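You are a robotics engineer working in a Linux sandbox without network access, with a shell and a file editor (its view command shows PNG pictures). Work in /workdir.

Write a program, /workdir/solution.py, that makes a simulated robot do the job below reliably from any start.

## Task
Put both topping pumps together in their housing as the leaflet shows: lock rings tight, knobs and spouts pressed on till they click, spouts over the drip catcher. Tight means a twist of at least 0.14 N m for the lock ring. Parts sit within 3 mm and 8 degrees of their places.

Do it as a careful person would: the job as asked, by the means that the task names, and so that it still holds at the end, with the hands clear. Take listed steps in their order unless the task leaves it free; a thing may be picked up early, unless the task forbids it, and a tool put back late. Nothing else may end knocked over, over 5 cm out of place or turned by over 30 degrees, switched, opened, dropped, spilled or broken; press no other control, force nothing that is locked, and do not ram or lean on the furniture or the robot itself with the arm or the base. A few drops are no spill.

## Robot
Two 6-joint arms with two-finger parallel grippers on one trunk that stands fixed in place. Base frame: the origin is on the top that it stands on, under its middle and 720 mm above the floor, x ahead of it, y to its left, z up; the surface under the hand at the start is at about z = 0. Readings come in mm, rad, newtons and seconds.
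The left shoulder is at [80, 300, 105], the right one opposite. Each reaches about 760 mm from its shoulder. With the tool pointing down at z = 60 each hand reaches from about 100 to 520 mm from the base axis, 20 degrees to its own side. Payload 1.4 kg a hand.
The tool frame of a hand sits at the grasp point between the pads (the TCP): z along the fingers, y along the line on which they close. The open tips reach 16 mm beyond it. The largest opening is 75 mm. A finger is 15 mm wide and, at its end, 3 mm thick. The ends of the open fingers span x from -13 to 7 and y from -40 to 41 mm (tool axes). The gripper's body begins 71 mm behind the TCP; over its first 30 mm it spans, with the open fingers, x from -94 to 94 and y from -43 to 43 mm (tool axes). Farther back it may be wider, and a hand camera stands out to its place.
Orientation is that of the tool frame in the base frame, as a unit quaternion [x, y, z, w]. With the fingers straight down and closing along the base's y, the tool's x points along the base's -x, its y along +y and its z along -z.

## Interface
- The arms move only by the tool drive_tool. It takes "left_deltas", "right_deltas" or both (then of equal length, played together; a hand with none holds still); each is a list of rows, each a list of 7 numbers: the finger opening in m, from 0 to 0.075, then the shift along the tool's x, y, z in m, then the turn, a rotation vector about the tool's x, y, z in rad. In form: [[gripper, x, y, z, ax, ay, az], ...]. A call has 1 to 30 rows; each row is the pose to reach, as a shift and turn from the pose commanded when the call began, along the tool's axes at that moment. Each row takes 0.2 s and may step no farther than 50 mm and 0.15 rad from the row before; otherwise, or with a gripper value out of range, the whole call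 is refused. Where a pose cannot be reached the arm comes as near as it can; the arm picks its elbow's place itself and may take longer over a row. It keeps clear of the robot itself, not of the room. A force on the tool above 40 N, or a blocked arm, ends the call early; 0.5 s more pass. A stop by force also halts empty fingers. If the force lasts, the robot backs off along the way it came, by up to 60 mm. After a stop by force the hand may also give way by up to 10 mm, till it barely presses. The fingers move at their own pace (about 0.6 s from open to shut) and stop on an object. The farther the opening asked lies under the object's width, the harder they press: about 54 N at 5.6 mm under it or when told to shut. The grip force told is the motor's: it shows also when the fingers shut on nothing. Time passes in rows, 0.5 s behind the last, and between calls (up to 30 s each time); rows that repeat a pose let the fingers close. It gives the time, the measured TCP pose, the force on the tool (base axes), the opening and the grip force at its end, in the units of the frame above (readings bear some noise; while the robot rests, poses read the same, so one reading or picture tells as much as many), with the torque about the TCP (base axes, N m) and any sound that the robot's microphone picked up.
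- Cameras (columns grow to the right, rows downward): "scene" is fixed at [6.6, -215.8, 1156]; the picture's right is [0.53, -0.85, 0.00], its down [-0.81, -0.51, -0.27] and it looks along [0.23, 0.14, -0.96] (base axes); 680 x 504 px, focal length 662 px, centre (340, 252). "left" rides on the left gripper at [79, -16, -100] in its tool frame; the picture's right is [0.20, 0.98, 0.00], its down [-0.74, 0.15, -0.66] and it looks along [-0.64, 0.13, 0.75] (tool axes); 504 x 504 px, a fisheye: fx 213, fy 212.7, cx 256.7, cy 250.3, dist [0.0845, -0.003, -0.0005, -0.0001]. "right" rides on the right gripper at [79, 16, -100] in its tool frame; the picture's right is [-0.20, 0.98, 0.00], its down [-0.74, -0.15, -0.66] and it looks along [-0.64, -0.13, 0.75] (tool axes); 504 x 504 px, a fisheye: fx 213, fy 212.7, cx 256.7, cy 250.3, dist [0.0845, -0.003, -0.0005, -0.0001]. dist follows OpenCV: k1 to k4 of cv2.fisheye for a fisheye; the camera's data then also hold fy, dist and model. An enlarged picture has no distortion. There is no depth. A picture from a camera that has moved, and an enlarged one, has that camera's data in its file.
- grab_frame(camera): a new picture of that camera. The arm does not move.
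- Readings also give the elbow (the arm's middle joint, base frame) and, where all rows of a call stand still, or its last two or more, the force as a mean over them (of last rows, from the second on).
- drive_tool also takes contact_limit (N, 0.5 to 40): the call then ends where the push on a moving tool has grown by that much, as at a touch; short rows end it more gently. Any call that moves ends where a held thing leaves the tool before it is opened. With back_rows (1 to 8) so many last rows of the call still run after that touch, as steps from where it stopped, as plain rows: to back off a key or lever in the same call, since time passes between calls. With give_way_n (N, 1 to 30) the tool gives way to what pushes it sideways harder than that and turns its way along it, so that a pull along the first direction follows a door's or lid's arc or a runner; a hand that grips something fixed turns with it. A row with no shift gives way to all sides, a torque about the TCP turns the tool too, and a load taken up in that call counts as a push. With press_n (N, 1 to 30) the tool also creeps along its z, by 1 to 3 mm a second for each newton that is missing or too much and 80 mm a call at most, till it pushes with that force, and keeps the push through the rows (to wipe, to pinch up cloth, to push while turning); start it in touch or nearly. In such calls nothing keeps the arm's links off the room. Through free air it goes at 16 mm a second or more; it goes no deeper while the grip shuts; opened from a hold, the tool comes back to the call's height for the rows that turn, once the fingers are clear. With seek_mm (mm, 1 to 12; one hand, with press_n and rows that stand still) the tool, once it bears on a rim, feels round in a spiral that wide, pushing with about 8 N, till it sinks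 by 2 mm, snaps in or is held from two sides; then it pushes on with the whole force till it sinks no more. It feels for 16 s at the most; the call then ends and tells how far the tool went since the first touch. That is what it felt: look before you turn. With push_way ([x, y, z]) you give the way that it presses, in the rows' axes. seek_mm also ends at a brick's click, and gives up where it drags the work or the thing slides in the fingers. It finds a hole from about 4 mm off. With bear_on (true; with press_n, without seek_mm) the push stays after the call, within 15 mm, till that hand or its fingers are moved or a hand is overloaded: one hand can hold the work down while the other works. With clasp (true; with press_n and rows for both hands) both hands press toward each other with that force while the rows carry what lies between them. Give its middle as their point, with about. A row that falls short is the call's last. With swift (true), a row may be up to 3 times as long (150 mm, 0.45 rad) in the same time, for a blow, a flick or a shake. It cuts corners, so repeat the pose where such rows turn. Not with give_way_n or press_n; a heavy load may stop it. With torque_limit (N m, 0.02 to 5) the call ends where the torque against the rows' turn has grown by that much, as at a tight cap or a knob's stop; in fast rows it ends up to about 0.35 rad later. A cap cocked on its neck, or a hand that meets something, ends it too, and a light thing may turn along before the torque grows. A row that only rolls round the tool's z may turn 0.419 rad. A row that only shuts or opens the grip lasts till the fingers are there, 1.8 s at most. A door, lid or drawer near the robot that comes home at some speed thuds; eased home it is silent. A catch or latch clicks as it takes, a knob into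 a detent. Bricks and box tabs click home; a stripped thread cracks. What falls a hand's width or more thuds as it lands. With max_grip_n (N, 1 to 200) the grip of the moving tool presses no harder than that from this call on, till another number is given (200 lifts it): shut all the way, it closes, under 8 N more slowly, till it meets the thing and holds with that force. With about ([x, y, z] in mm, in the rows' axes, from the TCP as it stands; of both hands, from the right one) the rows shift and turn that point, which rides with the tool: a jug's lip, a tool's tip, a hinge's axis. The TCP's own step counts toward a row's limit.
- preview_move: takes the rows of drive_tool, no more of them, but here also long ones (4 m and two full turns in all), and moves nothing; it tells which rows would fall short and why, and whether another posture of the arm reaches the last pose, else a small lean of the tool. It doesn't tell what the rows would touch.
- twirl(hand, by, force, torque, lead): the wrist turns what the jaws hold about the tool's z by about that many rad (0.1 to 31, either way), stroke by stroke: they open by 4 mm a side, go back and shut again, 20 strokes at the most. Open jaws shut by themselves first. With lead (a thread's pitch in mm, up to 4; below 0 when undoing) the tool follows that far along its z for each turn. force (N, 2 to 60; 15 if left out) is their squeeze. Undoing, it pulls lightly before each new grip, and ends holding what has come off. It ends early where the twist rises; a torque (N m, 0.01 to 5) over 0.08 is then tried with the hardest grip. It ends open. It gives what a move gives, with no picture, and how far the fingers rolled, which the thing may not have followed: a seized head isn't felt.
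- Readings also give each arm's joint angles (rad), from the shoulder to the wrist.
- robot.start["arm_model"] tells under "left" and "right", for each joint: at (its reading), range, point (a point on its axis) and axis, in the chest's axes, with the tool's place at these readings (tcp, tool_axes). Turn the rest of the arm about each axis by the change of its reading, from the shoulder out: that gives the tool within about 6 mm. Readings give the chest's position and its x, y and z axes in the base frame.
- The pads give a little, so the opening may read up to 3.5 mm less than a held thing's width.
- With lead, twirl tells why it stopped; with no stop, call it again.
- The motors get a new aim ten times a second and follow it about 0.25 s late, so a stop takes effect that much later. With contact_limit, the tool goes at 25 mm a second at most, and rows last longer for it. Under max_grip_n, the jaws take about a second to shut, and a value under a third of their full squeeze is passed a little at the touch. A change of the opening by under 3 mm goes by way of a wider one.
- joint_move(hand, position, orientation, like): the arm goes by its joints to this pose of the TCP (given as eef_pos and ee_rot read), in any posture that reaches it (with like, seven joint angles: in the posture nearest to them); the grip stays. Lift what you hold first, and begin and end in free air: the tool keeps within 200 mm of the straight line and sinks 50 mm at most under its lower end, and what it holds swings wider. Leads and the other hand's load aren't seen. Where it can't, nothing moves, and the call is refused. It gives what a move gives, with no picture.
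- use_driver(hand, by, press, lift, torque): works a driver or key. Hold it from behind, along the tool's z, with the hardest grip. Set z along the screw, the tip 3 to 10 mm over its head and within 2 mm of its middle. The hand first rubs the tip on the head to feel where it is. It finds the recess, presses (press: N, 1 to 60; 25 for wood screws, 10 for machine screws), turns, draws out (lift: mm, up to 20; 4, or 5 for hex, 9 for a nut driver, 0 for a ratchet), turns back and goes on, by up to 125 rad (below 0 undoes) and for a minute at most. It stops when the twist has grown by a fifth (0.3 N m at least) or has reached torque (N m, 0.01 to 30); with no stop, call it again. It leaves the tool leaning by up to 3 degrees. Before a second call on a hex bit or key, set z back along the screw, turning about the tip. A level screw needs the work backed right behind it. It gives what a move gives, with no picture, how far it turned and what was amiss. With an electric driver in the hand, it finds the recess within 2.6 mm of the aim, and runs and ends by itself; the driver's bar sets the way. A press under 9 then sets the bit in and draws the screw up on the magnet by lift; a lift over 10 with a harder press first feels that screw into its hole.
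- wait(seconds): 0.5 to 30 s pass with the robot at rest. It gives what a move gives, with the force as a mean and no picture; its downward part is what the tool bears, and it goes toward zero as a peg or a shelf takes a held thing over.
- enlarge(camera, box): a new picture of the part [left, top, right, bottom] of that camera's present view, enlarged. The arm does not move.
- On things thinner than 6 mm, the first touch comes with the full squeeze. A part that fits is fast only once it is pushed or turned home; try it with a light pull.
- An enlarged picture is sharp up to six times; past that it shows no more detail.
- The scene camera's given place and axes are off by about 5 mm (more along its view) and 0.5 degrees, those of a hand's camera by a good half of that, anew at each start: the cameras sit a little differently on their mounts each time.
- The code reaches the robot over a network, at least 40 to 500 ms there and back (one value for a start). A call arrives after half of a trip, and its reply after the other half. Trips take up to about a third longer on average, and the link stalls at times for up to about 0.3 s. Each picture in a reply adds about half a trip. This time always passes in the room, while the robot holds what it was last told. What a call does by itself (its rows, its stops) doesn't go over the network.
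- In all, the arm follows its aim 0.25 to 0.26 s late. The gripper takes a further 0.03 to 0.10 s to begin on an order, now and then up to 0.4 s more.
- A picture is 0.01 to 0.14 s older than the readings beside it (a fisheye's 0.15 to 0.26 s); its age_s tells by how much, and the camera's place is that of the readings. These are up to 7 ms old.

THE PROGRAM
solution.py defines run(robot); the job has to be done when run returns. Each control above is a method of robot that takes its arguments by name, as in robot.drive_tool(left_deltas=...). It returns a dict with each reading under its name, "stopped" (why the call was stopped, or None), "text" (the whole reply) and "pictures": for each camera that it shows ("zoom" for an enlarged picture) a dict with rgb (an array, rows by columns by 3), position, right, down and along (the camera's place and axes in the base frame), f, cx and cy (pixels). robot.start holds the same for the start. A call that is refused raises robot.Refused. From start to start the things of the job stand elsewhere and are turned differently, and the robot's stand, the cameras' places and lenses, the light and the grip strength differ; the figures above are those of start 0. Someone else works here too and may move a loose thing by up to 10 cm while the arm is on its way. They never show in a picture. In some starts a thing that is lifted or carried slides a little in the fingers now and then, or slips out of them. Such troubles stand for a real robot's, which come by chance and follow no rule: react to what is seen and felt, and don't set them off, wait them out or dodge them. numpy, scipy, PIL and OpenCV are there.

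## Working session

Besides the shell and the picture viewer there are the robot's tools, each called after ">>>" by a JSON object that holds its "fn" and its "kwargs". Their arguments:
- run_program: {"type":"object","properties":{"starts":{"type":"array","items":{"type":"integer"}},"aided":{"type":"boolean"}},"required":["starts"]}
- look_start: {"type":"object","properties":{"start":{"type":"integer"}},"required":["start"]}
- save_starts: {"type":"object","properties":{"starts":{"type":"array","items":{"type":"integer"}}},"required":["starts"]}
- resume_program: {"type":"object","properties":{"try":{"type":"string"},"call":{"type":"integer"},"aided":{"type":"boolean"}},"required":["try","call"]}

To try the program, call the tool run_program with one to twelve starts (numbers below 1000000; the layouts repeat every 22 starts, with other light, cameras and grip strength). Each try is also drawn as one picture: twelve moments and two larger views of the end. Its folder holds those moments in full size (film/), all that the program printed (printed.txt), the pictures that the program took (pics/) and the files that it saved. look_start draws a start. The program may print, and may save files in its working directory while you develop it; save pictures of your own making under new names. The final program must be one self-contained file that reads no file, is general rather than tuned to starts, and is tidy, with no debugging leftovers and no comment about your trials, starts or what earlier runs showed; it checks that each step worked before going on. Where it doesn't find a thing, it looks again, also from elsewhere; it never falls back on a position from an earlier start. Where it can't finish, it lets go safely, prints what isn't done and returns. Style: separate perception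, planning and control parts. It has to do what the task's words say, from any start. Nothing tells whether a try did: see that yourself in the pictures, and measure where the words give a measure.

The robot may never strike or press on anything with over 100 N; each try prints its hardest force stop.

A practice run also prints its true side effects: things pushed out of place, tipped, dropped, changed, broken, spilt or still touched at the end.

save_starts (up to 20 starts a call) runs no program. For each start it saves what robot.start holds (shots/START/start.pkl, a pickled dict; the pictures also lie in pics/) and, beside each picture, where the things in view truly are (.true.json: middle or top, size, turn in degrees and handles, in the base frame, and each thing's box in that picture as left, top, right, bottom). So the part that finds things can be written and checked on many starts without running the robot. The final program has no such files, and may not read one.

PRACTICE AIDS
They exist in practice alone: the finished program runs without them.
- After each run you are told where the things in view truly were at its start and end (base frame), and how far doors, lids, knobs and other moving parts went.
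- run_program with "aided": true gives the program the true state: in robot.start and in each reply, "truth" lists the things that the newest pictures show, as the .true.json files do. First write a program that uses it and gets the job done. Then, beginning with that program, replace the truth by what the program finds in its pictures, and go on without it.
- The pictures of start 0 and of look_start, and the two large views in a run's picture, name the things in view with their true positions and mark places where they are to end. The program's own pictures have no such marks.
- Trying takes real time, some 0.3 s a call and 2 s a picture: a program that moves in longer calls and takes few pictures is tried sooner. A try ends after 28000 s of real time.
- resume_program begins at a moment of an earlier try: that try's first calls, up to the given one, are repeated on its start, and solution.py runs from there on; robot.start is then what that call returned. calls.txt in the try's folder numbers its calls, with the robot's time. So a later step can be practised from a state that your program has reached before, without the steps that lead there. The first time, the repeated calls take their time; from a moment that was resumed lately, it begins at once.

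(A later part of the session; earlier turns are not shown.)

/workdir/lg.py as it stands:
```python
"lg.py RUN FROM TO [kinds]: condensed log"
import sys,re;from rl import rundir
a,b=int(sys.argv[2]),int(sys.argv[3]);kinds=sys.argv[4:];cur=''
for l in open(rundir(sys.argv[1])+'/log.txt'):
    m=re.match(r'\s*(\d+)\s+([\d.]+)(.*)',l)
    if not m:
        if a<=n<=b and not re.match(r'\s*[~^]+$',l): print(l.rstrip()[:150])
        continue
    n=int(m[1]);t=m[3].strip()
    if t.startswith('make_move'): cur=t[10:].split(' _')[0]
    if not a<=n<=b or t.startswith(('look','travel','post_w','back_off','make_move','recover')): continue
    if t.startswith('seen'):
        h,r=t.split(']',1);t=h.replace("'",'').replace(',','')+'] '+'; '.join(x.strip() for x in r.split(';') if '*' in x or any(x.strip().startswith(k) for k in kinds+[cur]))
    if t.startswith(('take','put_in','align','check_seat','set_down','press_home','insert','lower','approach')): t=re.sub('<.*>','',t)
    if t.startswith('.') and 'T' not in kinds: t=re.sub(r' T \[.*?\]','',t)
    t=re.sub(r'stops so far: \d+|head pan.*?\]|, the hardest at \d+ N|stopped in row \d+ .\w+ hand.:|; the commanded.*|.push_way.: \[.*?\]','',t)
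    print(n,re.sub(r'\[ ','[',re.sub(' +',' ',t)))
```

View /tmp/m.png

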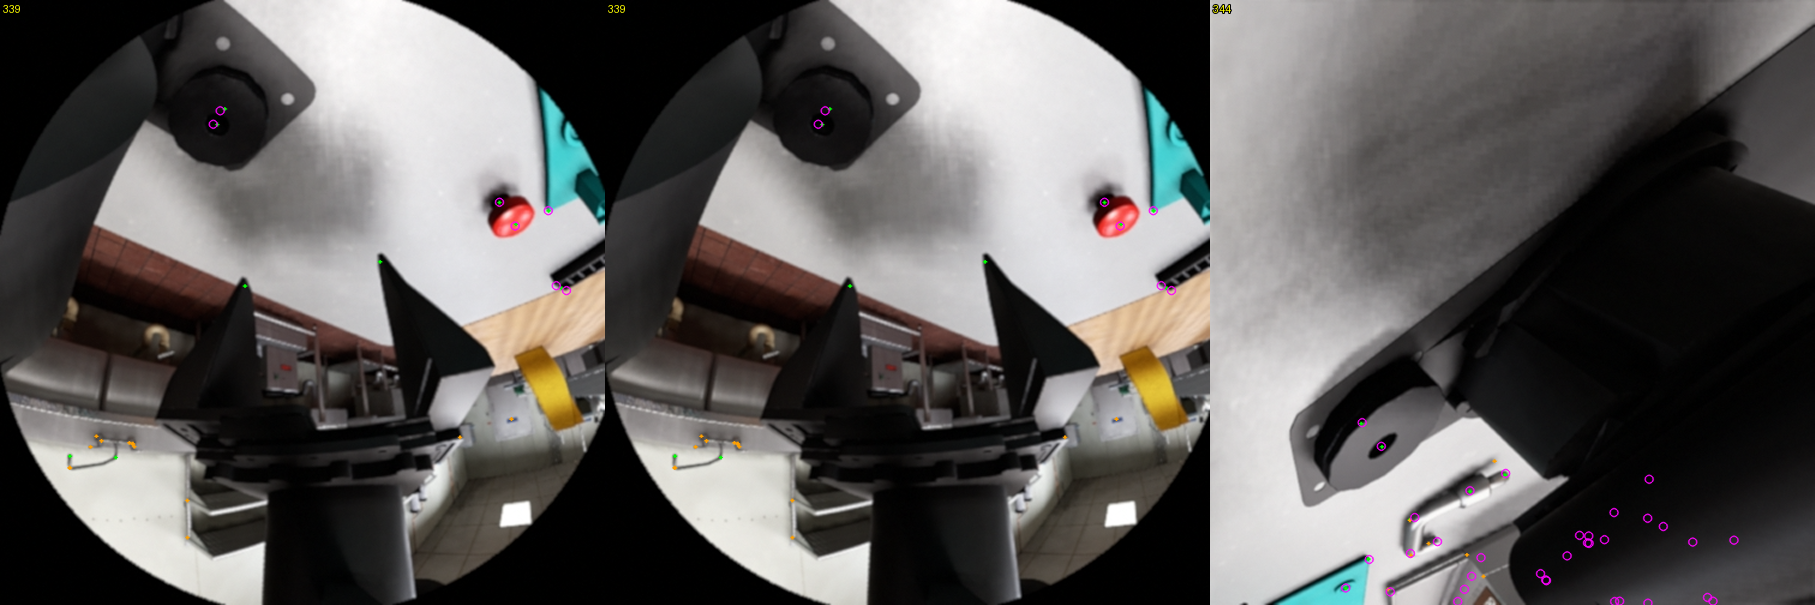

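```bash
cd /workdir; awk '$1>=650 && $1<=722' runs/036_start314/log.txt | grep -v "  look" | sed 's/ T \[[^]]*\]//; s/  */ /g' | cut -c1-210; cat src/2_planning.py | sed -n 330,640p
```

```text
 650 1083.8 . r 6 [124.4 46.2 75. ] F [-0.9 -0.5 -0.7] w 74.7 
 653 1083.8 seen ['s5', 'l12', 'r11'] 
 653 1083.8 -> make_move False
 653 1083.8 make_move
 653 1083.8 plan <catcher left from [133. 39. 9.] to [ 238. -225. 9.] w39.0 g[72. -4.1 22.8] gz[-0. -0.2 -1. ] tilt 10/10> 0.2s
 653 1083.8 post_watcher left _ [ 237.8 -224.5 82. ]
 653 1083.8 travel right [-1.1 0.2 2.2 1.4 -0.6 0.9]
 654 1093.0 . r 30 [ 272.4 -387.9 98.7] F [0. 0. 0.4] w 74.7 
 655 1095.0 . r 6 [ 238.5 -380.3 91.1] F [ 0.9 -0.2 -0.1] w 74.7 
 655 1095.0 take <catcher left from [133. 39. 9.] to [ 238. -225. 9.] w39.0 g[72. -4.1 22.8] gz[-0. -0.2 -1. ] tilt 10/10>
 655 1095.0 approach <catcher left from [133. 39. 9.] to [ 238. -225. 9.] w39.0 g[72. -4.1 22.8] gz[-0. -0.2 -1. ] tilt 10/10>
 655 1095.0 travel left [-1.1 0.4 1.6 1.2 0.2 -1.3]
 655 1095.0 -> travel False
 655 1095.0 travel right [-1.5 0. 1. 1.4 0. 0. ]
 656 1102.4 . r 16 [ 81.8 -612.4 336.5] F [ 0.7 -0.2 0.4] w 74.7 
 656 1102.4 travel left [-1.1 0.4 1.6 1.2 0.2 -1.3]
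 656 1102.4 -> travel False
 656 1102.4 SETBACK there is no clear way
 656 1102.4 recover
 656 1102.4 make_move
 656 1102.4 plan <catcher left from [133. 39. 9.] to [147. 111. 0.] w52.0 g[-0. 0. 20.] gz[ 0. 0. -1.] tilt 0/0> 1.2s
 656 1102.4 post_watcher left _ [147. 110.5 45. ]
 656 1102.4 travel right [ 0.5 0.5 1.5 1.1 -1. 1.4]
 657 1112.7 . r 24 [349.1 17.1 178.2] F [ 0.1 -0.7 0.6] w 74.7 
 657 1112.7 take <catcher left from [133. 39. 9.] to [147. 111. 0.] w52.0 g[-0. 0. 20.] gz[ 0. 0. -1.] tilt 0/0>
 657 1112.7 approach <catcher left from [133. 39. 9.] to [147. 111. 0.] w52.0 g[-0. 0. 20.] gz[ 0. 0. -1.] tilt 0/0>
 657 1112.7 travel left [-1.3 0.2 1.8 1.2 0.1 0.1]
 657 1112.7 -> travel False
 657 1112.7 travel right [-1.5 0. 1. 1.4 0. 0. ]
 658 1122.0 . r 24 [ 83.1 -612.8 338.1] F [ 0.1 -0.2 -0.3] w 74.7 
 658 1122.0 travel left [-1.3 0.2 1.8 1.2 0.1 0.1]
 658 1122.0 -> travel False
 658 1122.0 SETBACK there is no clear way
 658 1122.0 recover
 658 1122.0 make_move
 658 1122.0 plan <catcher left from [133. 39. 9.] to [150. 175. 0.] w39.0 g[ -0. -14.4 19.9] gz[ 0. 0.2 -1. ] tilt 10/10> 1.4s
 658 1122.0 post_watcher left _ [150.2 174.9 45. ]
 658 1122.0 travel right [ 0.7 0.6 0.9 1.3 -0.9 -1.6]
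 659 1134.0 . r 30 [358. 73.5 200.5] F [3.1 1.2 1. ] w 74.7 
 659 1134.0 take <catcher left from [133. 39. 9.] to [150. 175. 0.] w39.0 g[ -0. -14.4 19.9] gz[ 0. 0.2 -1. ] tilt 10/10>
 659 1134.0 approach <catcher left from [133. 39. 9.] to [150. 175. 0.] w39.0 g[ -0. -14.4 19.9] gz[ 0. 0.2 -1. ] tilt 10/10>
 659 1134.0 travel left [-1.2 0. 2. 1.2 0.2 1.7]
 660 1140.0 . l 21 [151.7 52.2 71. ] F [-1.2 0.2 -0.8] w 49.5 
 661 1140.0 seen ['l11'] 
 662 1142.7 . l 6 [143.5 46.8 23.3] F [ 0. -1.3 0.2] w 49.5 
 663 1142.7 seen ['l9'] 
 664 1144.8 . l 3 [142.4 46.9 22. ] F [ 0.2 -1. 2.5] w 49.5 
 665 1144.8 seen ['l9'] 
 666 1147.0 . l 1 {'max_grip_n': 50} [142.7 46.4 22.1] F [0. 0.6 2. ] w 38.3 
 667 1148.8 . l 5 [142.2 47.6 62.4] F [ 1. -1. -0.9] w 38.3 
 667 1148.8 set_down <catcher left from [133. 39. 10.] to [150. 175. 0.] w39.0 g[ -0. -14.4 19.9] gz[ 0. 0.2 -1. ] tilt 10/10>
 667 1148.8 travel left [-0.9 -0.5 2.4 1.2 -0.1 -1. ]
 668 1155.7 . l 30 [132.7 174.7 75.2] F [0.3 0. 0. ] w 38.3 
 669 1156.9 . l 2 [129.5 174.9 70.6] F [ 0.6 -1.4 0.4] w 38.3 
 669 1156.9 lower <catcher left from [133. 39. 10.] to [150. 175. 0.] w39.0 g[ -0. -14.4 19.9] gz[ 0. 0.2 -1. ] tilt 10/10> 45.0 -1.5
 669 1156.9 align <catcher left from [133. 39. 10.] to [150. 175. 0.] w39.0 g[ -0. -14.4 19.9] gz[ 0. 0.2 -1. ] tilt 10/10> 45.0
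 672 1156.9 seen ['s5', 'r1', 'l16'] *catcher [-5.9 -0.5 0.1] 1/0 ev 4.3
 673 1160.2 . l 3 [129. 174.9 66.8] F [-0.3 0.1 0.6] w 38.3 
 676 1160.2 seen ['s5', 'r1', 'l14'] *catcher [-6.3 -1.2 0.3] 1/1 ev 4.4
 677 1164.7 . l 7 [129.6 174.6 46.6] F [ 0.9 -0.5 -0.4] w 38.3 
 678 1166.5 . l 5 [130.2 172.2 22.5] F [ 0.6 -0.1 2.3] w 38.3 
 678 1166.5 -> lower 1.9437884562593801
 678 1166.5 let_go catcher
 679 1167.7 . l 2 [129.7 171.7 22.5] F [-0.4 1.7 2.5] w 38.3 
 680 1168.9 . l 1 [129.4 171.6 22.1] F [0.3 0.2 1.6] w 50.1 
 680 1168.9 back_off left
 681 1170.9 . l 6 [118.3 172. 72.6] F [ 0.6 0.7 -0.2] w 50.1 
 684 1170.9 seen ['s7', 'r6', 'l20'] 
 684 1170.9 -> make_move False
 684 1170.9 make_move
 684 1170.9 plan <catcher left from [150. 169. 10.] to [ 238. -225. 9.] w39.0 g[72. -4.1 22.8] gz[-0. -0.2 -1. ] tilt 10/10> 0.3s
 684 1170.9 post_watcher left _ [ 237.8 -224.5 82. ]
 684 1170.9 travel right [-1. 0.1 2.1 1.4 -0.6 1.1]
 685 1179.9 . r 30 [ 286.3 -402.2 188.9] F [-0.7 1.7 -1.6] w 74.7 
 686 1182.2 . r 7 [ 256.6 -386.9 115.9] F [-1. 1.4 1.3] w 74.7 
 686 1182.2 take <catcher left from [150. 169. 10.] to [ 238. -225. 9.] w39.0 g[72. -4.1 22.8] gz[-0. -0.2 -1. ] tilt 10/10>
 686 1182.2 approach <catcher left from [150. 169. 10.] to [ 238. -225. 9.] w39.0 g[72. -4.1 22.8] gz[-0. -0.2 -1. ] tilt 10/10>
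 686 1182.2 travel left [-0.8 0. 2. 1.2 0.2 -0.9]
 687 1184.0 . l 5 [155.4 98.3 83. ] F [-0.9 0.5 0.1] w 50.1 
 688 1184.0 seen ['l22'] 
 689 1186.7 . l 6 [145.7 96.5 29.1] F [0.1 0.2 0.8] w 50.1 
 690 1186.7 seen ['l10'] 
 691 1188.7 . l 1 {'max_grip_n': 50} [145. 96.3 28.8] F [-0.4 0.1 0.2] w 36.7 
 692 1190.7 . l 6 [144.3 96.3 71.6] F [-0.5 -0.5 -1.7] w 36.6 
 692 1190.7 put_in catcher <catcher left from [149. 169. 10.] to [ 238. -225. 9.] w39.0 g[72. -4.1 22.8] gz[-0. -0.2 -1. ] tilt 10/10> 0
 692 1190.7 travel left [-1.3 0.8 1.1 1.3 -0.1 1.8]
 693 1199.8 . l 30 [222.8 -63.2 247.2] F [-0.6 4.7 -4. ] w 36.6 
 694 1203.2 . l 13 [ 243. -140.1 51.8] F [ 0.2 2.3 -0.2] w 36.6 
 694 1203.2 slip_in catcher <catcher left from [149. 169. 10.] to [ 238. -225. 9.] w39.0 g[72. -4.1 22.8] gz[-0. -0.2 -1. ] tilt 10/10>
 694 1203.2 align <catcher left from [149. 169. 10.] to [ 238. -225. 9.] w39.0 g[72. -4.1 22.8] gz[-0. -0.2 -1. ] tilt 10/10> 14.0
 697 1203.2 seen ['s18', 'r16', 'l12'] *catcher [-0.6 -1.4 -0.3] 2/3 ev 3.3
 698 1208.5 . l 12 [ 245.6 -147.6 39.7] F [ 1.4 -1.7 1.6] w 36.6 
 699 1212.8 . l 17 [ 240.9 -142.9 43.5] F [-1.4 3.8 0.9] w 36.6 
 700 1214.2 . l 3 [ 240.8 -142.9 48.2] F [ 0.6 -3.7 -0.5] w 36.6 
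 700 1214.2 align <catcher left from [ 238. -223. 33.] to [ 238. -225. 9.] w39.0 g[72. -4.1 22.8] gz[-0. -0.2 -1. ] tilt 11/9> 14.0
 703 1214.2 seen ['s19', 'r17', 'l12'] *catcher [-0.9 -1. -0.2] 3/4 ev 1.8
 703 1214.2 SETBACK the catcher slid in the fingers
 706 1214.2 seen ['s19', 'r15', 'l12'] *catcher [-0.8 -1.9 -0.5] 3/4 ev 1.8
 706 1214.2 check_seat body 0 _
 706 1214.2 recover
 706 1214.2 back_off left True
 707 1219.4 . l 3 [ 241.4 -142.4 54.7] F [ 0.3 1.2 -1.1] w 36.6 
 707 1219.4 back_off left False
 707 1219.4 make_move
 707 1219.4 plan <catcher left from [ 236. -225. 26.] to [126. 147. 0.] w36.7 g[71.6 -2.9 29.5] gz[-0.1 -0.1 -1. ] tilt 9/10> 0.6s
 707 1219.4 post_watcher left _ [126.1 147.4 45. ]
 707 1219.4 travel right [ 2.5 -0.1 2.1 1.2 0.7 -0.2]
 707 1219.4 -> travel False
 707 1219.4 travel right [ 2.5 -0.6 2.2 1.2 0.9 1.4]
 707 1219.4 -> travel False
 707 1219.4 travel right [2.6 0.2 1.7 1.3 1.1 0.7]
 708 1256.3 . r 30 [ 6.8 -114.7 417.8] F [0.5 0.5 1.3] w 74.7 
 709 1260.9 . r 19 [-107.3 -33.5 169.8] F [ 1. -0.5 -0.7] w 74.7 
 709 1260.9 set_down <catcher left from [ 236. -225. 26.] to [126. 147. 0.] w36.7 g[71.6 -2.9 29.5] gz[-0.1 -0.1 -1. ] tilt 9/10>
 709 1260.9 travel left [-1.2 0.1 2. 1.3 0.1 -0.8]
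 710 1270.0 . l 30 [136. 35. 166.] F [-0.2 -0.1 -0.3] w 0.1 stopped in row 30 (left hand): the held thing left the tool; the commanded pose is now the measured one heard: thud | stopped in row 30 (left hand): t
 710 1270.0 SETBACK stopped in row 30 (left hand): the held thing left the tool; the commanded pose is now the measured one
 710 1270.0 recover
 711 1271.4 . l 1 [135.9 35. 166. ] F [-0. -0.9 0.6] w 47.8 
 711 1271.4 back_off left
 712 1273.4 . l 6 [132.8 49.9 217.9] F [-0.8 1.3 -1.4] w 47.8 
 712 1273.4 search catcher _
 712 1273.4 inspect [135.7 42.1 21.8]
 712 1273.4 travel left [-1.1 -0.6 2. 1.3 0.1 0.1]
 713 1275.3 . l 5 [129.4 146.8 199.2] F [1.7 0.8 2.5] w 47.8 
 717 1275.3 seen ['s4', 'r4', 'l5', 'l34'] 
 717 1275.3 make_move
 717 1275.3 plan <catcher right from [211. 19. 21.] to [156. 72. 0.] w39.0 g[-0. -6. 20.] gz[ 0. 0. -1.] tilt 8/0> 1.5s
 717 1275.3 post_watcher right _ [155.5 72.2 45. ]
 717 1275.3 travel left [-2.6 0. 2.3 1.4 -0.6 1.9]
 718 1286.6 . l 30 [ -0.3 96.5 186.5] F [ 0.5 -0.5 0.1] w 47.8 
 719 1289.1 . l 8 [-10.2 111.5 79. ] F [ 0.4 0.8 -0.3] w 47.8 
 719 1289.1 take <catcher right from [211. 19. 21.] to [156. 72. 0.] w39.0 g[-0. -6. 20.] gz[ 0. 0. -1.] tilt 8/0>
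 719 1289.1 approach <catcher right from [211. 19. 21.] to [156. 72. 0.] w39.0 g[-0. -6. 20.] gz[ 0. 0. -1.] tilt 8/0>
 719 1289.1 travel right [ 1.2 0.3 1.6 1. 0. -0.5]
 719 1289.1 -> travel False
 719 1289.1 travel left [ 1.5 0. 1. 1.4 -0. -0. ]
 719 1289.1 -> travel False
 719 1289.1 SETBACK there is no clear way
 719 1289.1 recover
 719 1289.1 make_move
 719 1289.1 plan <catcher left from [211. 19. 21.] to [145. 88. 0.] w39.0 g[-0. 4.6 19.9] gz[ 0. 0.2 -1. ] tilt 6/10> 1.2s
 719 1289.1 post_watcher left _ [145.1 88.3 45. ]
 719 1289.1 travel right [ 2.8 -0.6 2. 1.4 0.9 1.3]
 720 1301.9 . r 10 [ -70. -145.1 232. ] F [-0.5 -0.2 1.4] w 49.6 
 720 1301.9 take <catcher left from [211. 19. 21.] to [145. 88. 0.] w39.0 g[-0. 4.6 19.9] gz[ 0. 0.2 -1. ] tilt 6/10>
 720 1301.9 approach <catcher left from [211. 19. 21.] to [145. 88. 0.] w39.0 g[-0. 4.6 19.9] gz[ 0. 0.2 -1. ] tilt 6/10>
 720 1301.9 travel left [-1.1 0.3 1.7 1.1 0. 0.3]
 720 1301.9 -> travel False
 720 1301.9 travel right [-1.5 0. 1. 1.4 0. 0. ]
 721 1311.6 . r 27 [ 80.8 -612.7 339.3] F [-0.4 0.5 -1.2] w 49.6 
 721 1311.6 travel left [-1.1 0.3 1.7 1.1 0. 0.3]
 721 1311.6 -> travel False
 721 1311.6 SETBACK there is no clear way
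 721 1311.6 recover
 721 1311.6 make_move
 721 1311.6 plan <catcher right from [211. 19. 21.] to [154. 80. 0.] w39.0 g[36. -6. 20.] gz[ 0. 0. -1.] tilt 8/0> 1.2s
 721 1311.6 post_watcher right _ [153.9 79.5 45. ]
 721 1311.6 travel left [ 0.2 -0.2 2.1 1.4 0.6 0.9]
 722 1326.3 . l 30 [ 56.3 148.7 227.3] F [-0.4 -1. -0.2] w 50.0 
def grasps_for(kind):
    """All tool poses, in the part's frame, at which only the pads meet it."""
    handling, found = HANDLING[kind], []
    tilts = np.radians([0, 10, 20, 30, 38, 45, 52, 60, 75, 90, 105, 120, 128, 135, 142, 150, 165, 180])
    tilts = np.zeros(1) if kind == "ball" else np.r_[tilts, -tilts[1:-1]]
    for frames, width, cost in handling.grips:
        balls = np.vstack([finger_balls(width + 9), PALM, CAMERA * [1, 0, 1, 1.2]])
        balls = np.vstack([balls - (0, 0, way, 0) for way in (0, 12, 25, 40)])
        for back in handling.backs:
            for tool in (frames.reshape(-1, 1, 4, 4) @ turn(Y, tilts) @ POINTING_DOWN @ shift(z=-back)).reshape(-1, 4, 4):
                if (solid_distance(carry(tool, balls[:, :3]), SHAPES[kind].solids) > balls[:, 3]).all():
                    found.append((tool, width, cost + (back / 13) ** 3))
    return np.array(found, GRASP)


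@cache
def alike(kind):
    """The turns that leave a part looking the same."""
    shape = SHAPES[kind]
    turns, tilts = round_about((0, 0, 0), shape.symmetry or 24), turn(Y, np.array([0, PI][:1 + (kind == "spring")]))
    if kind == "ball":
        tilts = turn(Y, np.radians([0, -12, 12, -22, 22, -31, 32, -39, -47]))[:, None] @ turn(X, np.radians([0, 10, -10, 19, -19]))
    middle = shift(z=shape.middle[Z])
    return (turns[:, None] @ middle @ tilts.reshape(-1, 4, 4) @ inv(middle)).reshape(-1, 4, 4)


@dataclass(eq=False)
class Place:
    """Where a part is let go: on the table, on the thing that it is fitted to, or in the other hand."""
    offset: np.ndarray
    rise: float = LIFT   # it comes straight down from this far above
    base: Thing = None
    cost: float = 0.0
    next_grasp: np.void = None   # with which the other hand takes it

    @property
    def pose(self):
        return self.base.pose @ self.offset if self.base else self.offset

    @property
    def mouth(self):
        """Where the part first meets what it goes onto."""
        return self.pose[:3, 3] + (self.base.shape.hull[:, Z].max() - self.offset[Z, 3] if self.base else LIFT) * UP


@dataclass
class Move:
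    """One hand takes a part and lets go of it at a place."""
    part: Thing
    hand: str
    grasp: np.void
    start_turn: np.ndarray   # which of the poses that look alike is meant, where it lies
    place: Place
    end_turn: np.ndarray     # and at the place

    @property
    def take(self):
        return self.part.pose @ self.start_turn @ self.grasp["pose"]

    @property
    def give(self):
        return self.place.pose @ self.end_turn @ (inv(self.part.in_hand) if self.part.hand else self.grasp["pose"])


class Route:
    """The ways to bring one part to one of its places, with stopovers for a new grip where need be."""
    MOVE_COST, HAND_OVER_COST = 4.0, 3.0

    def __init__(self, world, part, places, daring, without=None):
        self.world, self.part, self.goals = world, part, len(places)
        self.spaces = [Space(world, hand, without=[part, without], daring=daring) for hand in HANDS]
        self.grasps = grasps_for(part.kind)
        if part.hand:
            self.grasps = np.append(self.grasps, np.array([(inv(part.in_hand), part.width, 0)], GRASP))
        self.places, self.costs, self.turns = [], [], []
        for place in [Place(part.pose, way_out(part)[Z]), *places, *part.stopovers, *part.origins, *self.holders()]:
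            self.add(place)
        if part.hand:
            self.costs[0][:], self.turns[0][:] = np.inf, 0
            self.costs[0][HANDS.index(part.hand), -1] = 0

    def holders(self):
        """The free holders on the boards, in which the part stands upright for a new grip."""
        holder = HANDLING[self.part.kind].holder
        for kind, side in (("left board", -1), ("right board", 1)) if holder else ():
            for board in self.world.all(kind):
                space = Space(self.world, "left", without=[self.part, board])
                for offset in round_about((side * holder[X], holder[Y], holder[Z]), 8):
                    if space.gaps(moved_balls(board.pose @ offset, outline_balls(self.part.kind))).min() > 6:
                        yield Place(offset, holder[3] + 11, board, 0.5 + (offset[X, X] < 0.9))

    def add(self, place, useful=None):
        costs, turns = np.full((2, len(self.grasps)), np.inf), np.zeros((2, len(self.grasps)), int)
        stand_off = HANDLING[self.part.kind].exit if 0 < len(self.places) <= self.goals else STAND_OFF
        poses, shunned = place.pose @ alike(self.part.kind), self.part.failed_takes * (not self.places)
        for i, space in enumerate(self.spaces):
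            some = slice(None) if useful is None else useful[i]
            costs[i, some], turns[i, some] = space.access(poses, self.grasps[some], place.rise, stand_off, shunned)
        if place.base:
            costs += 6 * likeness(self.grasps["pose"], self.part.failed_grasps, 8)
        self.places.append(place)
        self.costs.append(costs + place.cost + self.grasps["cost"] / 2)
        self.turns.append(turns)

    def add_set_downs(self, count, random, all_grasps, as_held=False):
        """Adds free spots on the table or a board; unless all_grasps, only for the grasps of the two ends."""
        useful = None if all_grasps else np.isfinite(self.costs[:1 + self.goals]).any(0)
        shape, space = self.part.shape, self.spaces[0]
        centre = np.median([thing.middle[Y] for thing in self.world.things if thing.shape.flat])
        for _ in range(150 * count):
            up = shape.rests[random.integers(len(shape.rests)) * (random.random() < 0.7)]
            laid_down = up[Z] < min(self.part.pose[Z, Z] - 0.6, shape.rests[0, Z])
            if as_held:
                up = self.part.pose[Z, :3]
            elif up[Z] > 0.9 if HANDLING[self.part.kind].topples else laid_down:
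                continue
            spot = random.uniform([110, -150], [500, 150]) + [0, random.choice([0, 0, centre, self.part.middle[Y]])]
            pose = shift(*spot) @ turn(Z, random.uniform(-PI, PI)) @ levelling(up) @ shift(*-shape.middle)
            hull = carry(pose, shape.hull)
            foot = hull[hull[:, Z] < hull[:, Z].min() + 12]
            floor = self.world.floor(np.vstack([foot + (x, y, 0) for x in (-10, 10) for y in (-10, 10)]))
            pose = shift(z=floor[0] - hull[:, Z].min()) @ pose
            outline = moved_balls(pose, outline_balls(self.part.kind))
            outline[:, Z] = outline[:, Z].clip(floor[0] + 16)
            if np.ptp(floor) == 0 and floor[0] < 20 and abs(spot[Y] - centre) < 430 and space.gaps(outline).min() > 13:
                self.add(Place(pose, cost=1.5 * (shape.symmetry == 0 and abs(up[Z]) < 0.5) + 3 * laid_down), useful)
                count -= 1
            if not count:
                break

    def add_hand_overs(self, giver, random):
        """Adds places where one hand, with a grasp of the start, passes the part to the other, with one of a goal."""
        ends, pairs = [self.costs[0][giver], np.min(self.costs[1:1 + self.goals], axis=0)[1 - giver]], []
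        for chance in np.linspace(0.3, 1.5, 40) if np.isfinite(ends).any(1).all() else ():
            picks = np.argmin(ends - chance * random.gumbel(size=np.shape(ends)), axis=1)
            grasps = self.grasps[picks]
            grasps["pose"][1] = random.choice(alike(self.part.kind)) @ grasps["pose"][1]
            swept = [[swept_balls(HANDS[hand], grasp["pose"], grasp["width"] + np.array([0, 12, 24]), ways)
                      for ways in ([0], [0, 20, 40])] for hand, grasp in zip((giver, 1 - giver), grasps)]
            gap = min(least_gap(swept[0][0], swept[1][1]), least_gap(swept[0][1], swept[1][0]))
            if gap > 5:
                crowding = 8 * np.exp(-gap / 6)
                pairs.append((ends[0][picks[0]] + ends[1][picks[1]] + crowding, crowding, picks, grasps))
        for _, crowding, picks, grasps in sorted(pairs, key=lambda pair: pair[0])[:3]:
            pose, cost = self.meeting([self.spaces[giver], self.spaces[1 - giver]], grasps, random)
            self.places.append(Place(pose, 0.0, next_grasp=grasps[1]))
            self.costs.append(np.full_like(self.costs[0], np.inf))
            cost += self.HAND_OVER_COST * (1 + bool(self.part.hand) * len(self.part.failed_takes)) ** 2
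            self.costs[-1][[giver, 1 - giver], picks] = (cost + crowding + grasps["cost"]) / 2
            self.turns.append(0 * self.turns[0])

    def meeting(self, spaces, grasps, random, count=2000):
        """A pose of the part in the air at which two hands can have these grasps, and its cost."""
        poses = rigid(Rotation.random(count, random).as_matrix(), random.uniform([200, -130, 130], [450, 130, 380], (count, 3)))
        for space, grasp in zip(spaces, grasps):
            poses = poses[space.at_ease(solve_joints(space.hand, poses @ grasp["pose"]))]
        if not len(poses := poses[:30]):
            return np.eye(4), np.inf
        cost, arms = np.zeros(len(poses)), []
        for space, grasp in zip(spaces, grasps):
            tools = poses @ grasp["pose"]
            cost += 3 * space.rate([tools, tools @ shift(z=-STAND_OFF)], np.full(len(poses), FULL_OPENING))
            cost += 0.5 * (1 + (tools @ space.model.mount)[:, Z, Z])   # the cameras take their bearings from the table
            arms.append(space.balls(space.model.solve(tools), FULL_OPENING))
        room = np.min([least_gap(arms[0], arms[1][:, -LIMB_BALLS:]), least_gap(arms[1], arms[0][:, -LIMB_BALLS:]),
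                       spaces[0].gaps(moved_balls(poses, outline_balls(self.part.kind))).min(1)], axis=0)
        cost[room < 30] = np.inf
        return poses[cost.argmin()], cost.min()

    def hindrance(self):
        """The loose thing that is most in the hand's way where the part lies or where it is to go, or None."""
        def ends(route):
            return min(route.costs[0].min(), 60) + min(np.min(route.costs[1:1 + route.goals]), 60)
        places = self.places[:1 + self.goals]
        costs = {thing: ends(Route(self.world, self.part, places[1:], self.spaces[0].daring, thing))
                 for thing in self.world.things if not (thing.fitted or thing.shape.flat or thing is self.part)
                 and min(norm(thing.middle - place.mouth) for place in places) < 150 + thing.shape.radius}
        costs[None] = ends(self) - self.MOVE_COST
        return min(costs, key=costs.get)

    def best(self):
        """For each goal the cost of the cheapest way there, and the places on that way."""
        costs = np.array(self.costs).reshape(len(self.costs), -1)
        edges = np.array([(row + costs).min(1) for row in costs]) + self.MOVE_COST
        edges[1:1 + self.goals] = np.inf
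        total, ways = edges[0], [[i] for i in range(len(edges))]
        for _ in range(3):
            through = total[:, None] + edges
            ways = [ways[via] + [i] if through[via, i] < total[i] else ways[i] for i, via in enumerate(through.argmin(0))]
            total = np.minimum(total, through.min(0))
        return total[1:1 + self.goals], ways[1:1 + self.goals]

    def first_move(self, way):
        index, later = way[0], [self.places[i] for i in way[1:-1]]
        self.part.stopovers = tuple(place for place in later if place.next_grasp is None)
        hand, grasp = np.unravel_index(np.argmin(self.costs[0] + self.costs[index]), self.costs[0].shape)
        start, end = alike(self.part.kind)[[self.turns[0][hand, grasp], self.turns[index][hand, grasp]]]
        return Move(self.part, HANDS[hand], self.grasps[grasp], start, self.places[index], end)


def plan_move(world, parts, places, random):
    """The first move of the cheapest way to bring one of the parts to one of the places, or None.

    The berth round the hand is cut down only as far as there is no other way."""
    for daring in (0, 2, 4, 7):
        routes = [Route(world, part, places, daring) for part in parts]
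        for route in routes * (daring > 2):
            if not route.part.hand and (hindrance := route.hindrance()):
                spots = [place.mouth for place in route.places[:1 + route.goals]]
                if move := plan_set_down(world, hindrance, random, daring, away_from=spots):
                    return move
        hopeful = [route for route in routes if np.isfinite(route.costs[0]).any()]
        for effort, good_enough in enumerate((12, 15, 17, 20, 24, 28, 34, 60)):
            for route in hopeful * (effort > 0):
                route.add_set_downs(10, random, all_grasps=effort > 3)
                for giver in range(len(HANDS)):
                    route.add_hand_overs(giver, random)
            totals, ways = zip(*[route.best() for route in routes])
            totals = np.array(totals)
            left_over = totals[::-1, ::-1].clip(0, 16) if totals.shape == (2, 2) else 0
            part, place = np.unravel_index(np.argmin(1.1 * totals + left_over), totals.shape)
            if totals[part, place] < good_enough:
                return routes[part].first_move(ways[part][place])
    return None


def plan_touch_up(world, part, place, daring):
    """A move that sets a part right where it sits, or None."""
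    route = Route(world, part, [place], daring)
    return route.first_move([1]) if np.isfinite(route.costs[0] + route.costs[1]).any() else None


def away_from_feet(hull):
    """The gap between these points and the arms' foot plates, and the level direction in which it grows most."""
    ways = round_about((0, 0, 0), 8)[:, :3, X]
    return solid_distance(hull, FOOT_PLATES).min(), max(ways, key=lambda way: solid_distance(hull + 18 * way, FOOT_PLATES).min())


def way_out(part):
    """How far a part is slid and then lifted to come free. By an arm's foot plate it could catch, and there is little room."""
    hull = carry(part.pose, part.shape.hull)
    hull = hull[hull[:, Z] < max(25, hull[:, Z].min() + 1)]
    gap, way = away_from_feet(hull)
    cramped = gap < 40 and hull[:, Z].min() < 4 and HANDLING[part.kind].weight < 0.7
    return 14 * way * (gap < 20) + UP * (14 if cramped else part.lift)


def plan_set_down(world, part, random, daring, as_held=False, away_from=()):
    """A move that puts a part down anywhere safe, or None."""
    route = Route(world, part, [], daring)
    route.add_set_downs(40, random, False, as_held)
    costs = [(route.costs[0] + costs).min() + sum(max(0, 260 - norm(place.mouth - spot)) / 8 for spot in away_from)
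             for place, costs in zip(route.places, route.costs)][1:]
    return route.first_move([1 + np.argmin(costs)]) if np.isfinite(costs).any() else None


def plan_stroke(world, ring, daring):
    """A long, clear, clockwise turn of a ring: the hand, its poses about the ring, and at which one it can enter."""
    found, count = [], round(2 * PI / ARC_STEP)
    for hand in HANDS:
        space = Space(world, hand, without=[ring], daring=daring)
        for tilt in np.radians([0, 8, 16, 24, 32, -8, -16, -24]):
            grasps = turn(Z, -np.arange(count) * ARC_STEP) @ shift(z=9) @ turn(Y, tilt) @ POINTING_DOWN @ shift(z=-5)
            tools, openings = ring.pose @ grasps, np.full(count, opening_for(RING_WIDTH))
            clear = np.isfinite(space.rate([tools], openings))
            entry = space.rate([tools, tools @ shift(z=-STAND_OFF), tools @ shift(z=-STAND_OFF / 2)], openings)
            for first in np.flatnonzero(clear & ~np.roll(clear, 1)):
                arc = (first + np.arange(np.argmin(np.roll(clear, -first)))) % count
                worth = (min(len(arc), 22) - 2) * (1 - abs(tilt)) * (1 if np.isfinite(entry[arc].min()) else 0.3)
                found.append((worth, hand, grasps[arc], entry[arc].argmin()))
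    return max(found, key=lambda stroke: stroke[0])[1:] if found else None


def plan_looks(world, postures, hands, point, random):
    """Hands and their postures, the best first, for seeing a point freely and from a new side."""
    before, choices = [unit(view.pose[:3, 3] - point) for view in world.views if view.covers(point)], []
    for hand in hands:
        space = Space(world, hand, [postures[OTHER[hand]]])
        joints, cameras = space.viewpoints(point, (190, 330), random)
        ways = unit(cameras - point)
        cost = (np.max([ways @ way for way in before + [0 * UP]], axis=0) + 2 * (0.55 - ways[:, Z]).clip(0)
                - 5 * space.sight(cameras, point).clip(-0.3, 0.15) + 0.05 * norm(joints - postures[hand], axis=1))
        choices += [(cost[i], hand, joints[i]) for i in np.argsort(cost)[:3]]
    return [choice[1:] for choice in sorted(choices, key=lambda choice: choice[0])]


def plan_watch(world, hand, now, worker_postures, point, random, anew=False):
    """Postures, the best first, in which the idle hand is out of the way and sees a point from the side.

    The last of the worker's postures is the one that it has when it is watched. anew asks for another side than now."""
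    space, worker = Space(world, hand, worker_postures), world.cameras[OTHER[hand]]
    joints, cameras = space.viewpoints(point, (200, 520), random)
    camera_now = space.model.links(now)[-1] @ space.model.mount
    aim = unit(carry(inv(camera_now), point[None]))[0]
    if aim[Y] < -0.2 and aim[Z] > 0.68 and space.clearance(now[None], FULL_OPENING)[0] > 25:
        joints, cameras = np.vstack([joints, now]), np.vstack([cameras, camera_now[:3, 3]])
    ways = unit(cameras - point)
    workers_way = unit((worker.links(worker_postures[-1])[-1] @ worker.mount)[:3, 3] - point)
    free = Space(world, hand, worker_postures[-1:]).sight(cameras, point)
    effort = norm(joints - now, axis=1)
    cost = (norm(cameras - point, axis=1) / 300 + 3 * (ways @ workers_way) ** 2 + 4 * (ways[:, Z] - 0.5) ** 2
            - 6 * free.clip(-0.4, 0.25) + 0.25 * effort + 0.8 * (effort > 0)
            - space.clearance(joints, FULL_OPENING) / 25 + 5 * anew * (ways @ unit(camera_now[:3, 3] - point)).clip(0) ** 8)
    return joints[np.argsort(cost)[:4]]
```

```bash
cd /workdir; for d in runs/036_start* runs/033_start*; do grep "slip_in catcher" $d/log.txt | sed "s|^|${d#runs/} |; s/  */ /g; s/slip_in catcher <catcher//; s/from \[[^]]*\]//" | head -4; done; python3 lg.py 036:314 747 785 | cut -c1-200
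```

```text
036_start308 730 1067.1  right  to [240. -23. 9.] w39.0 g[18. 1.9 22.8] gz[-0. -0.2 -1. ] tilt 10/10>
036_start310 726 1488.5  right  to [241. 176. 9.] w39.0 g[-18. -9.2 22.3] gz[-0. -0.3 -0.9] tilt 20/20>
036_start310 799 1589.3  right  to [240. 176. 9.] w38.5 g[-18.1 -6.9 22.5] gz[-0. -0.3 -0.9] tilt 27/19>
036_start310 884 1742.8  right  to [240. 176. 9.] w39.0 g[-36. -2.2 22.3] gz[-0. -0.3 -0.9] tilt 20/20>
036_start310 961 1843.5  right  to [240. 176. 9.] w38.2 g[-36.8 -2.2 24.6] gz[-0. -0.3 -1. ] tilt 22/18>
036_start312 698 1103.3  left  to [ 244. -210. 9.] w39.0 g[ 0. -2.2 22.3] gz[-0. -0.3 -0.9] tilt 20/20>
036_start312 716 1116.0  left  to [ 244. -210. 9.] w38.2 g[-0.6 -0.8 24.3] gz[ 0. -0.3 -0.9] tilt 20/19>
036_start314 694 1203.2  left  to [ 238. -225. 9.] w39.0 g[72. -4.1 22.8] gz[-0. -0.2 -1. ] tilt 10/10>
036_start314 758 1397.2  left  to [ 238. -224. 9.] w39.0 g[72. -4.1 22.8] gz[-0. -0.2 -1. ] tilt 10/10>
036_start315 713 1191.5  left  to [355. 184. 9.] w39.0 g[-18. -4.6 19.9] gz[-0. -0.2 -1. ] tilt 10/10>
036_start317 662 964.9  left  to [ 240. -224. 9.] w39.0 g[72. -4.1 22.8] gz[-0. -0.2 -1. ] tilt 10/10>
036_start318 672 965.7  right  to [255. 75. 9.] w39.0 g[18. -4.6 19.9] gz[-0. -0.2 -1. ] tilt 9/10>
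036_start320 726 1047.3  right  to [ 133. -137. 9.] w39.0 g[18. -4.6 19.9] gz[-0. -0.2 -1. ] tilt 10/10>
036_start320 782 1127.8  right  to [ 133. -137. 9.] w39.0 g[18. -4.6 19.9] gz[-0. -0.2 -1. ] tilt 10/10>
036_start320 792 1148.3  right  to [ 133. -138. 9.] w38.4 g[18.2 -4.6 23.1] gz[ 0. -0.2 -1. ] tilt 4/10>
036_start320 848 1223.4  right  to [ 132. -138. 9.] w39.0 g[18. -4.6 19.9] gz[-0. -0.2 -1. ] tilt 10/10>
036_start321 615 1244.5  right  to [249. -55. 9.] w38.3 g[18. -2.6 25.2] gz[-0. -0.4 -0.9] tilt 20/21>
036_start326 723 1067.5  left  to [ 223. -231. 9.] w39.0 g[72. -4.1 22.8] gz[-0. -0.2 -1. ] tilt 10/10>
036_start327 640 972.4  right  to [ 414. -286. 9.] w39.0 g[18. -4.6 19.9] gz[-0. -0.2 -1. ] tilt 10/10>
036_start329 741 1193.0  right  to [251. 167. 9.] w39.0 g[18. 1.9 22.8] gz[-0. -0.2 -1. ] tilt 11/10>
033_start201 649 938.6  left  to [ 188. -176. 9.] w39.0 g[72. -4.1 22.8] gz[-0. -0.2 -1. ] tilt 10/10>
033_start203 683 1149.7  right  to [ 377. -206. 9.] w39.0 g[18. -4.6 19.9] gz[-0. -0.2 -1. ] tilt 10/10>
033_start209 645 1054.2  right  to [ 230. -125. 9.] w39.0 g[18. -2.2 22.3] gz[-0. -0.3 -0.9] tilt 20/20>
033_start213 684 1101.3  right  to [320. 50. 9.] w39.0 g[18. -2.2 22.3] gz[-0. -0.3 -0.9] tilt 20/21>
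033_start218 619 983.0  right  to [236. 27. 9.] w39.0 g[18. -4.6 19.9] gz[-0. -0.2 -1. ] tilt 10/10>
033_start221 713 1263.9  left  to [ 237. -127. 9.] w39.0 g[-18. -4.6 19.9] gz[-0. -0.2 -1. ] tilt 10/10>
033_start237 858 1292.2  right  to [449. -39. 9.] w39.0 g[ 18. -13. 20.] gz[ 0. 0. -1.] tilt 0/0>
033_start254 306 480.9  right  to [ 132. -114. 9.] w39.0 g[-0. -0. 20.] gz[ 0. 0. -1.] tilt 0/0>
033_start254 314 488.2  right  to [ 132. -114. 9.] w38.1 g[-0.3 0.9 26.8] gz[ 0. -0.1 -1. ] tilt 1/4>
747 seen [s9 l10 r50] 
747 -> make_move False
747 plan <catcher left from [152. 83. 10.] to [238. -224. 9.] w39.0 g[72. -4.1 22.8] gz[-0. -0.2 -1. ] tilt 10/10> 0.3s
748 . r 18 [228.8 -363.8 139.3] F [0.3 1.1 1.3] w 50.2
748 take 
748 approach 
749 . l 11 [153.6 14.6 84.4] F [0.7 -0.1 1.4] w 50.0
750 seen [l23] 
751 . l 6 [147.5 12.9 30.5] F [0.6 0.1 0.7] w 50.0
752 seen [l15] 
753 . l 3 [143.6 12.2 28.7] F [0.7 0.8 0.8] w 50.0
754 seen [l14] 
755 . l 1 {'max_grip_n': 50} [144. 11.8 28.7] F [0.1 0.1 0. ] w 36.9
756 . l 5 [143.8 11.5 71.6] F [-0.2 0.6 -1.5] w 36.9
756 put_in catcher 0
757 . l 30 [221.7 49. 144.9] F [0.6 1. 0.4] w 36.9
758 . l 13 [240.7 -140.7 47.5] F [-1.4 5.6 -1.9] w 36.8
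758 slip_in catcher <catcher left from [152. 84. 10.] to [238. -224. 9.] w39.0 g[72. -4.1 22.8] gz[-0. -0.2 -1. ] tilt 10/10>
758 align 14.0
761 seen [s19 r22 l11] *catcher [0.2 -1.8 2.1] 2/1 ev 1.2
762 . l 12 [247.9 -146.6 38.9] F [0.5 -2.4 0.7] w 36.8
763 . l 18 [243.8 -141.9 36. ] F [-0.9 1.7 -0.2] w 36.8
764 . l 3 [244. -141.9 44.3] F [1.7 -5.4 -0.7] w 36.8
764 align 14.0
767 seen [s17 r20 l9] *catcher [0.9 -1.9 2.7] 1/1 ev 1.4
768 . l 13 [240.6 -148.6 42.9] F [0.8 -5.5 -0.5] w 36.8
769 . l 18 [243.4 -142.2 36.5] F [-1. 2.1 -0.4] w 36.8
770 . l 3 [244.3 -142.7 46. ] F [-0.2 -3.4 -0.3] w 36.8
770 align 14.0
773 seen [s17 r21 l8] *catcher [0.8 -1.4 1.9] 0/2 ev 1.7
774 . l 12 [247.1 -147.2 40.9] F [0.3 -0.4 -0.3] w 36.8
775 . l 18 [242.6 -142.1 36.5] F [-0.8 1.7 -0.4] w 36.8
776 . l 3 [243.5 -142.3 46.7] F [0.4 -3.9 -0.2] w 36.8
776 align 14.0
779 seen [s17 r21 l9] *catcher [0.4 -2.2 2.8] 0/2 ev 1.9
780 . l 13 [239.6 -147.2 42.4] F [0.3 -0.5 -0.2] w 36.8
781 . l 18 [242.8 -142.2 36.7] F [-0.4 0.6 -0.3] w 36.8
782 . l 3 [243.8 -140.7 43. ] F [-0.6 0.4 -1.5] w 36.8
782 SETBACK it didn't go in
785 seen [s19 r20 l8] *catcher [1.1 -1.8 2.5] 1/2 ev 1.3
785 check_seat body 0 _
785 SETBACK GIVEUP catcher
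785 point_spout spout -1
785 inspect [269.4 -173.7 145.6]
```

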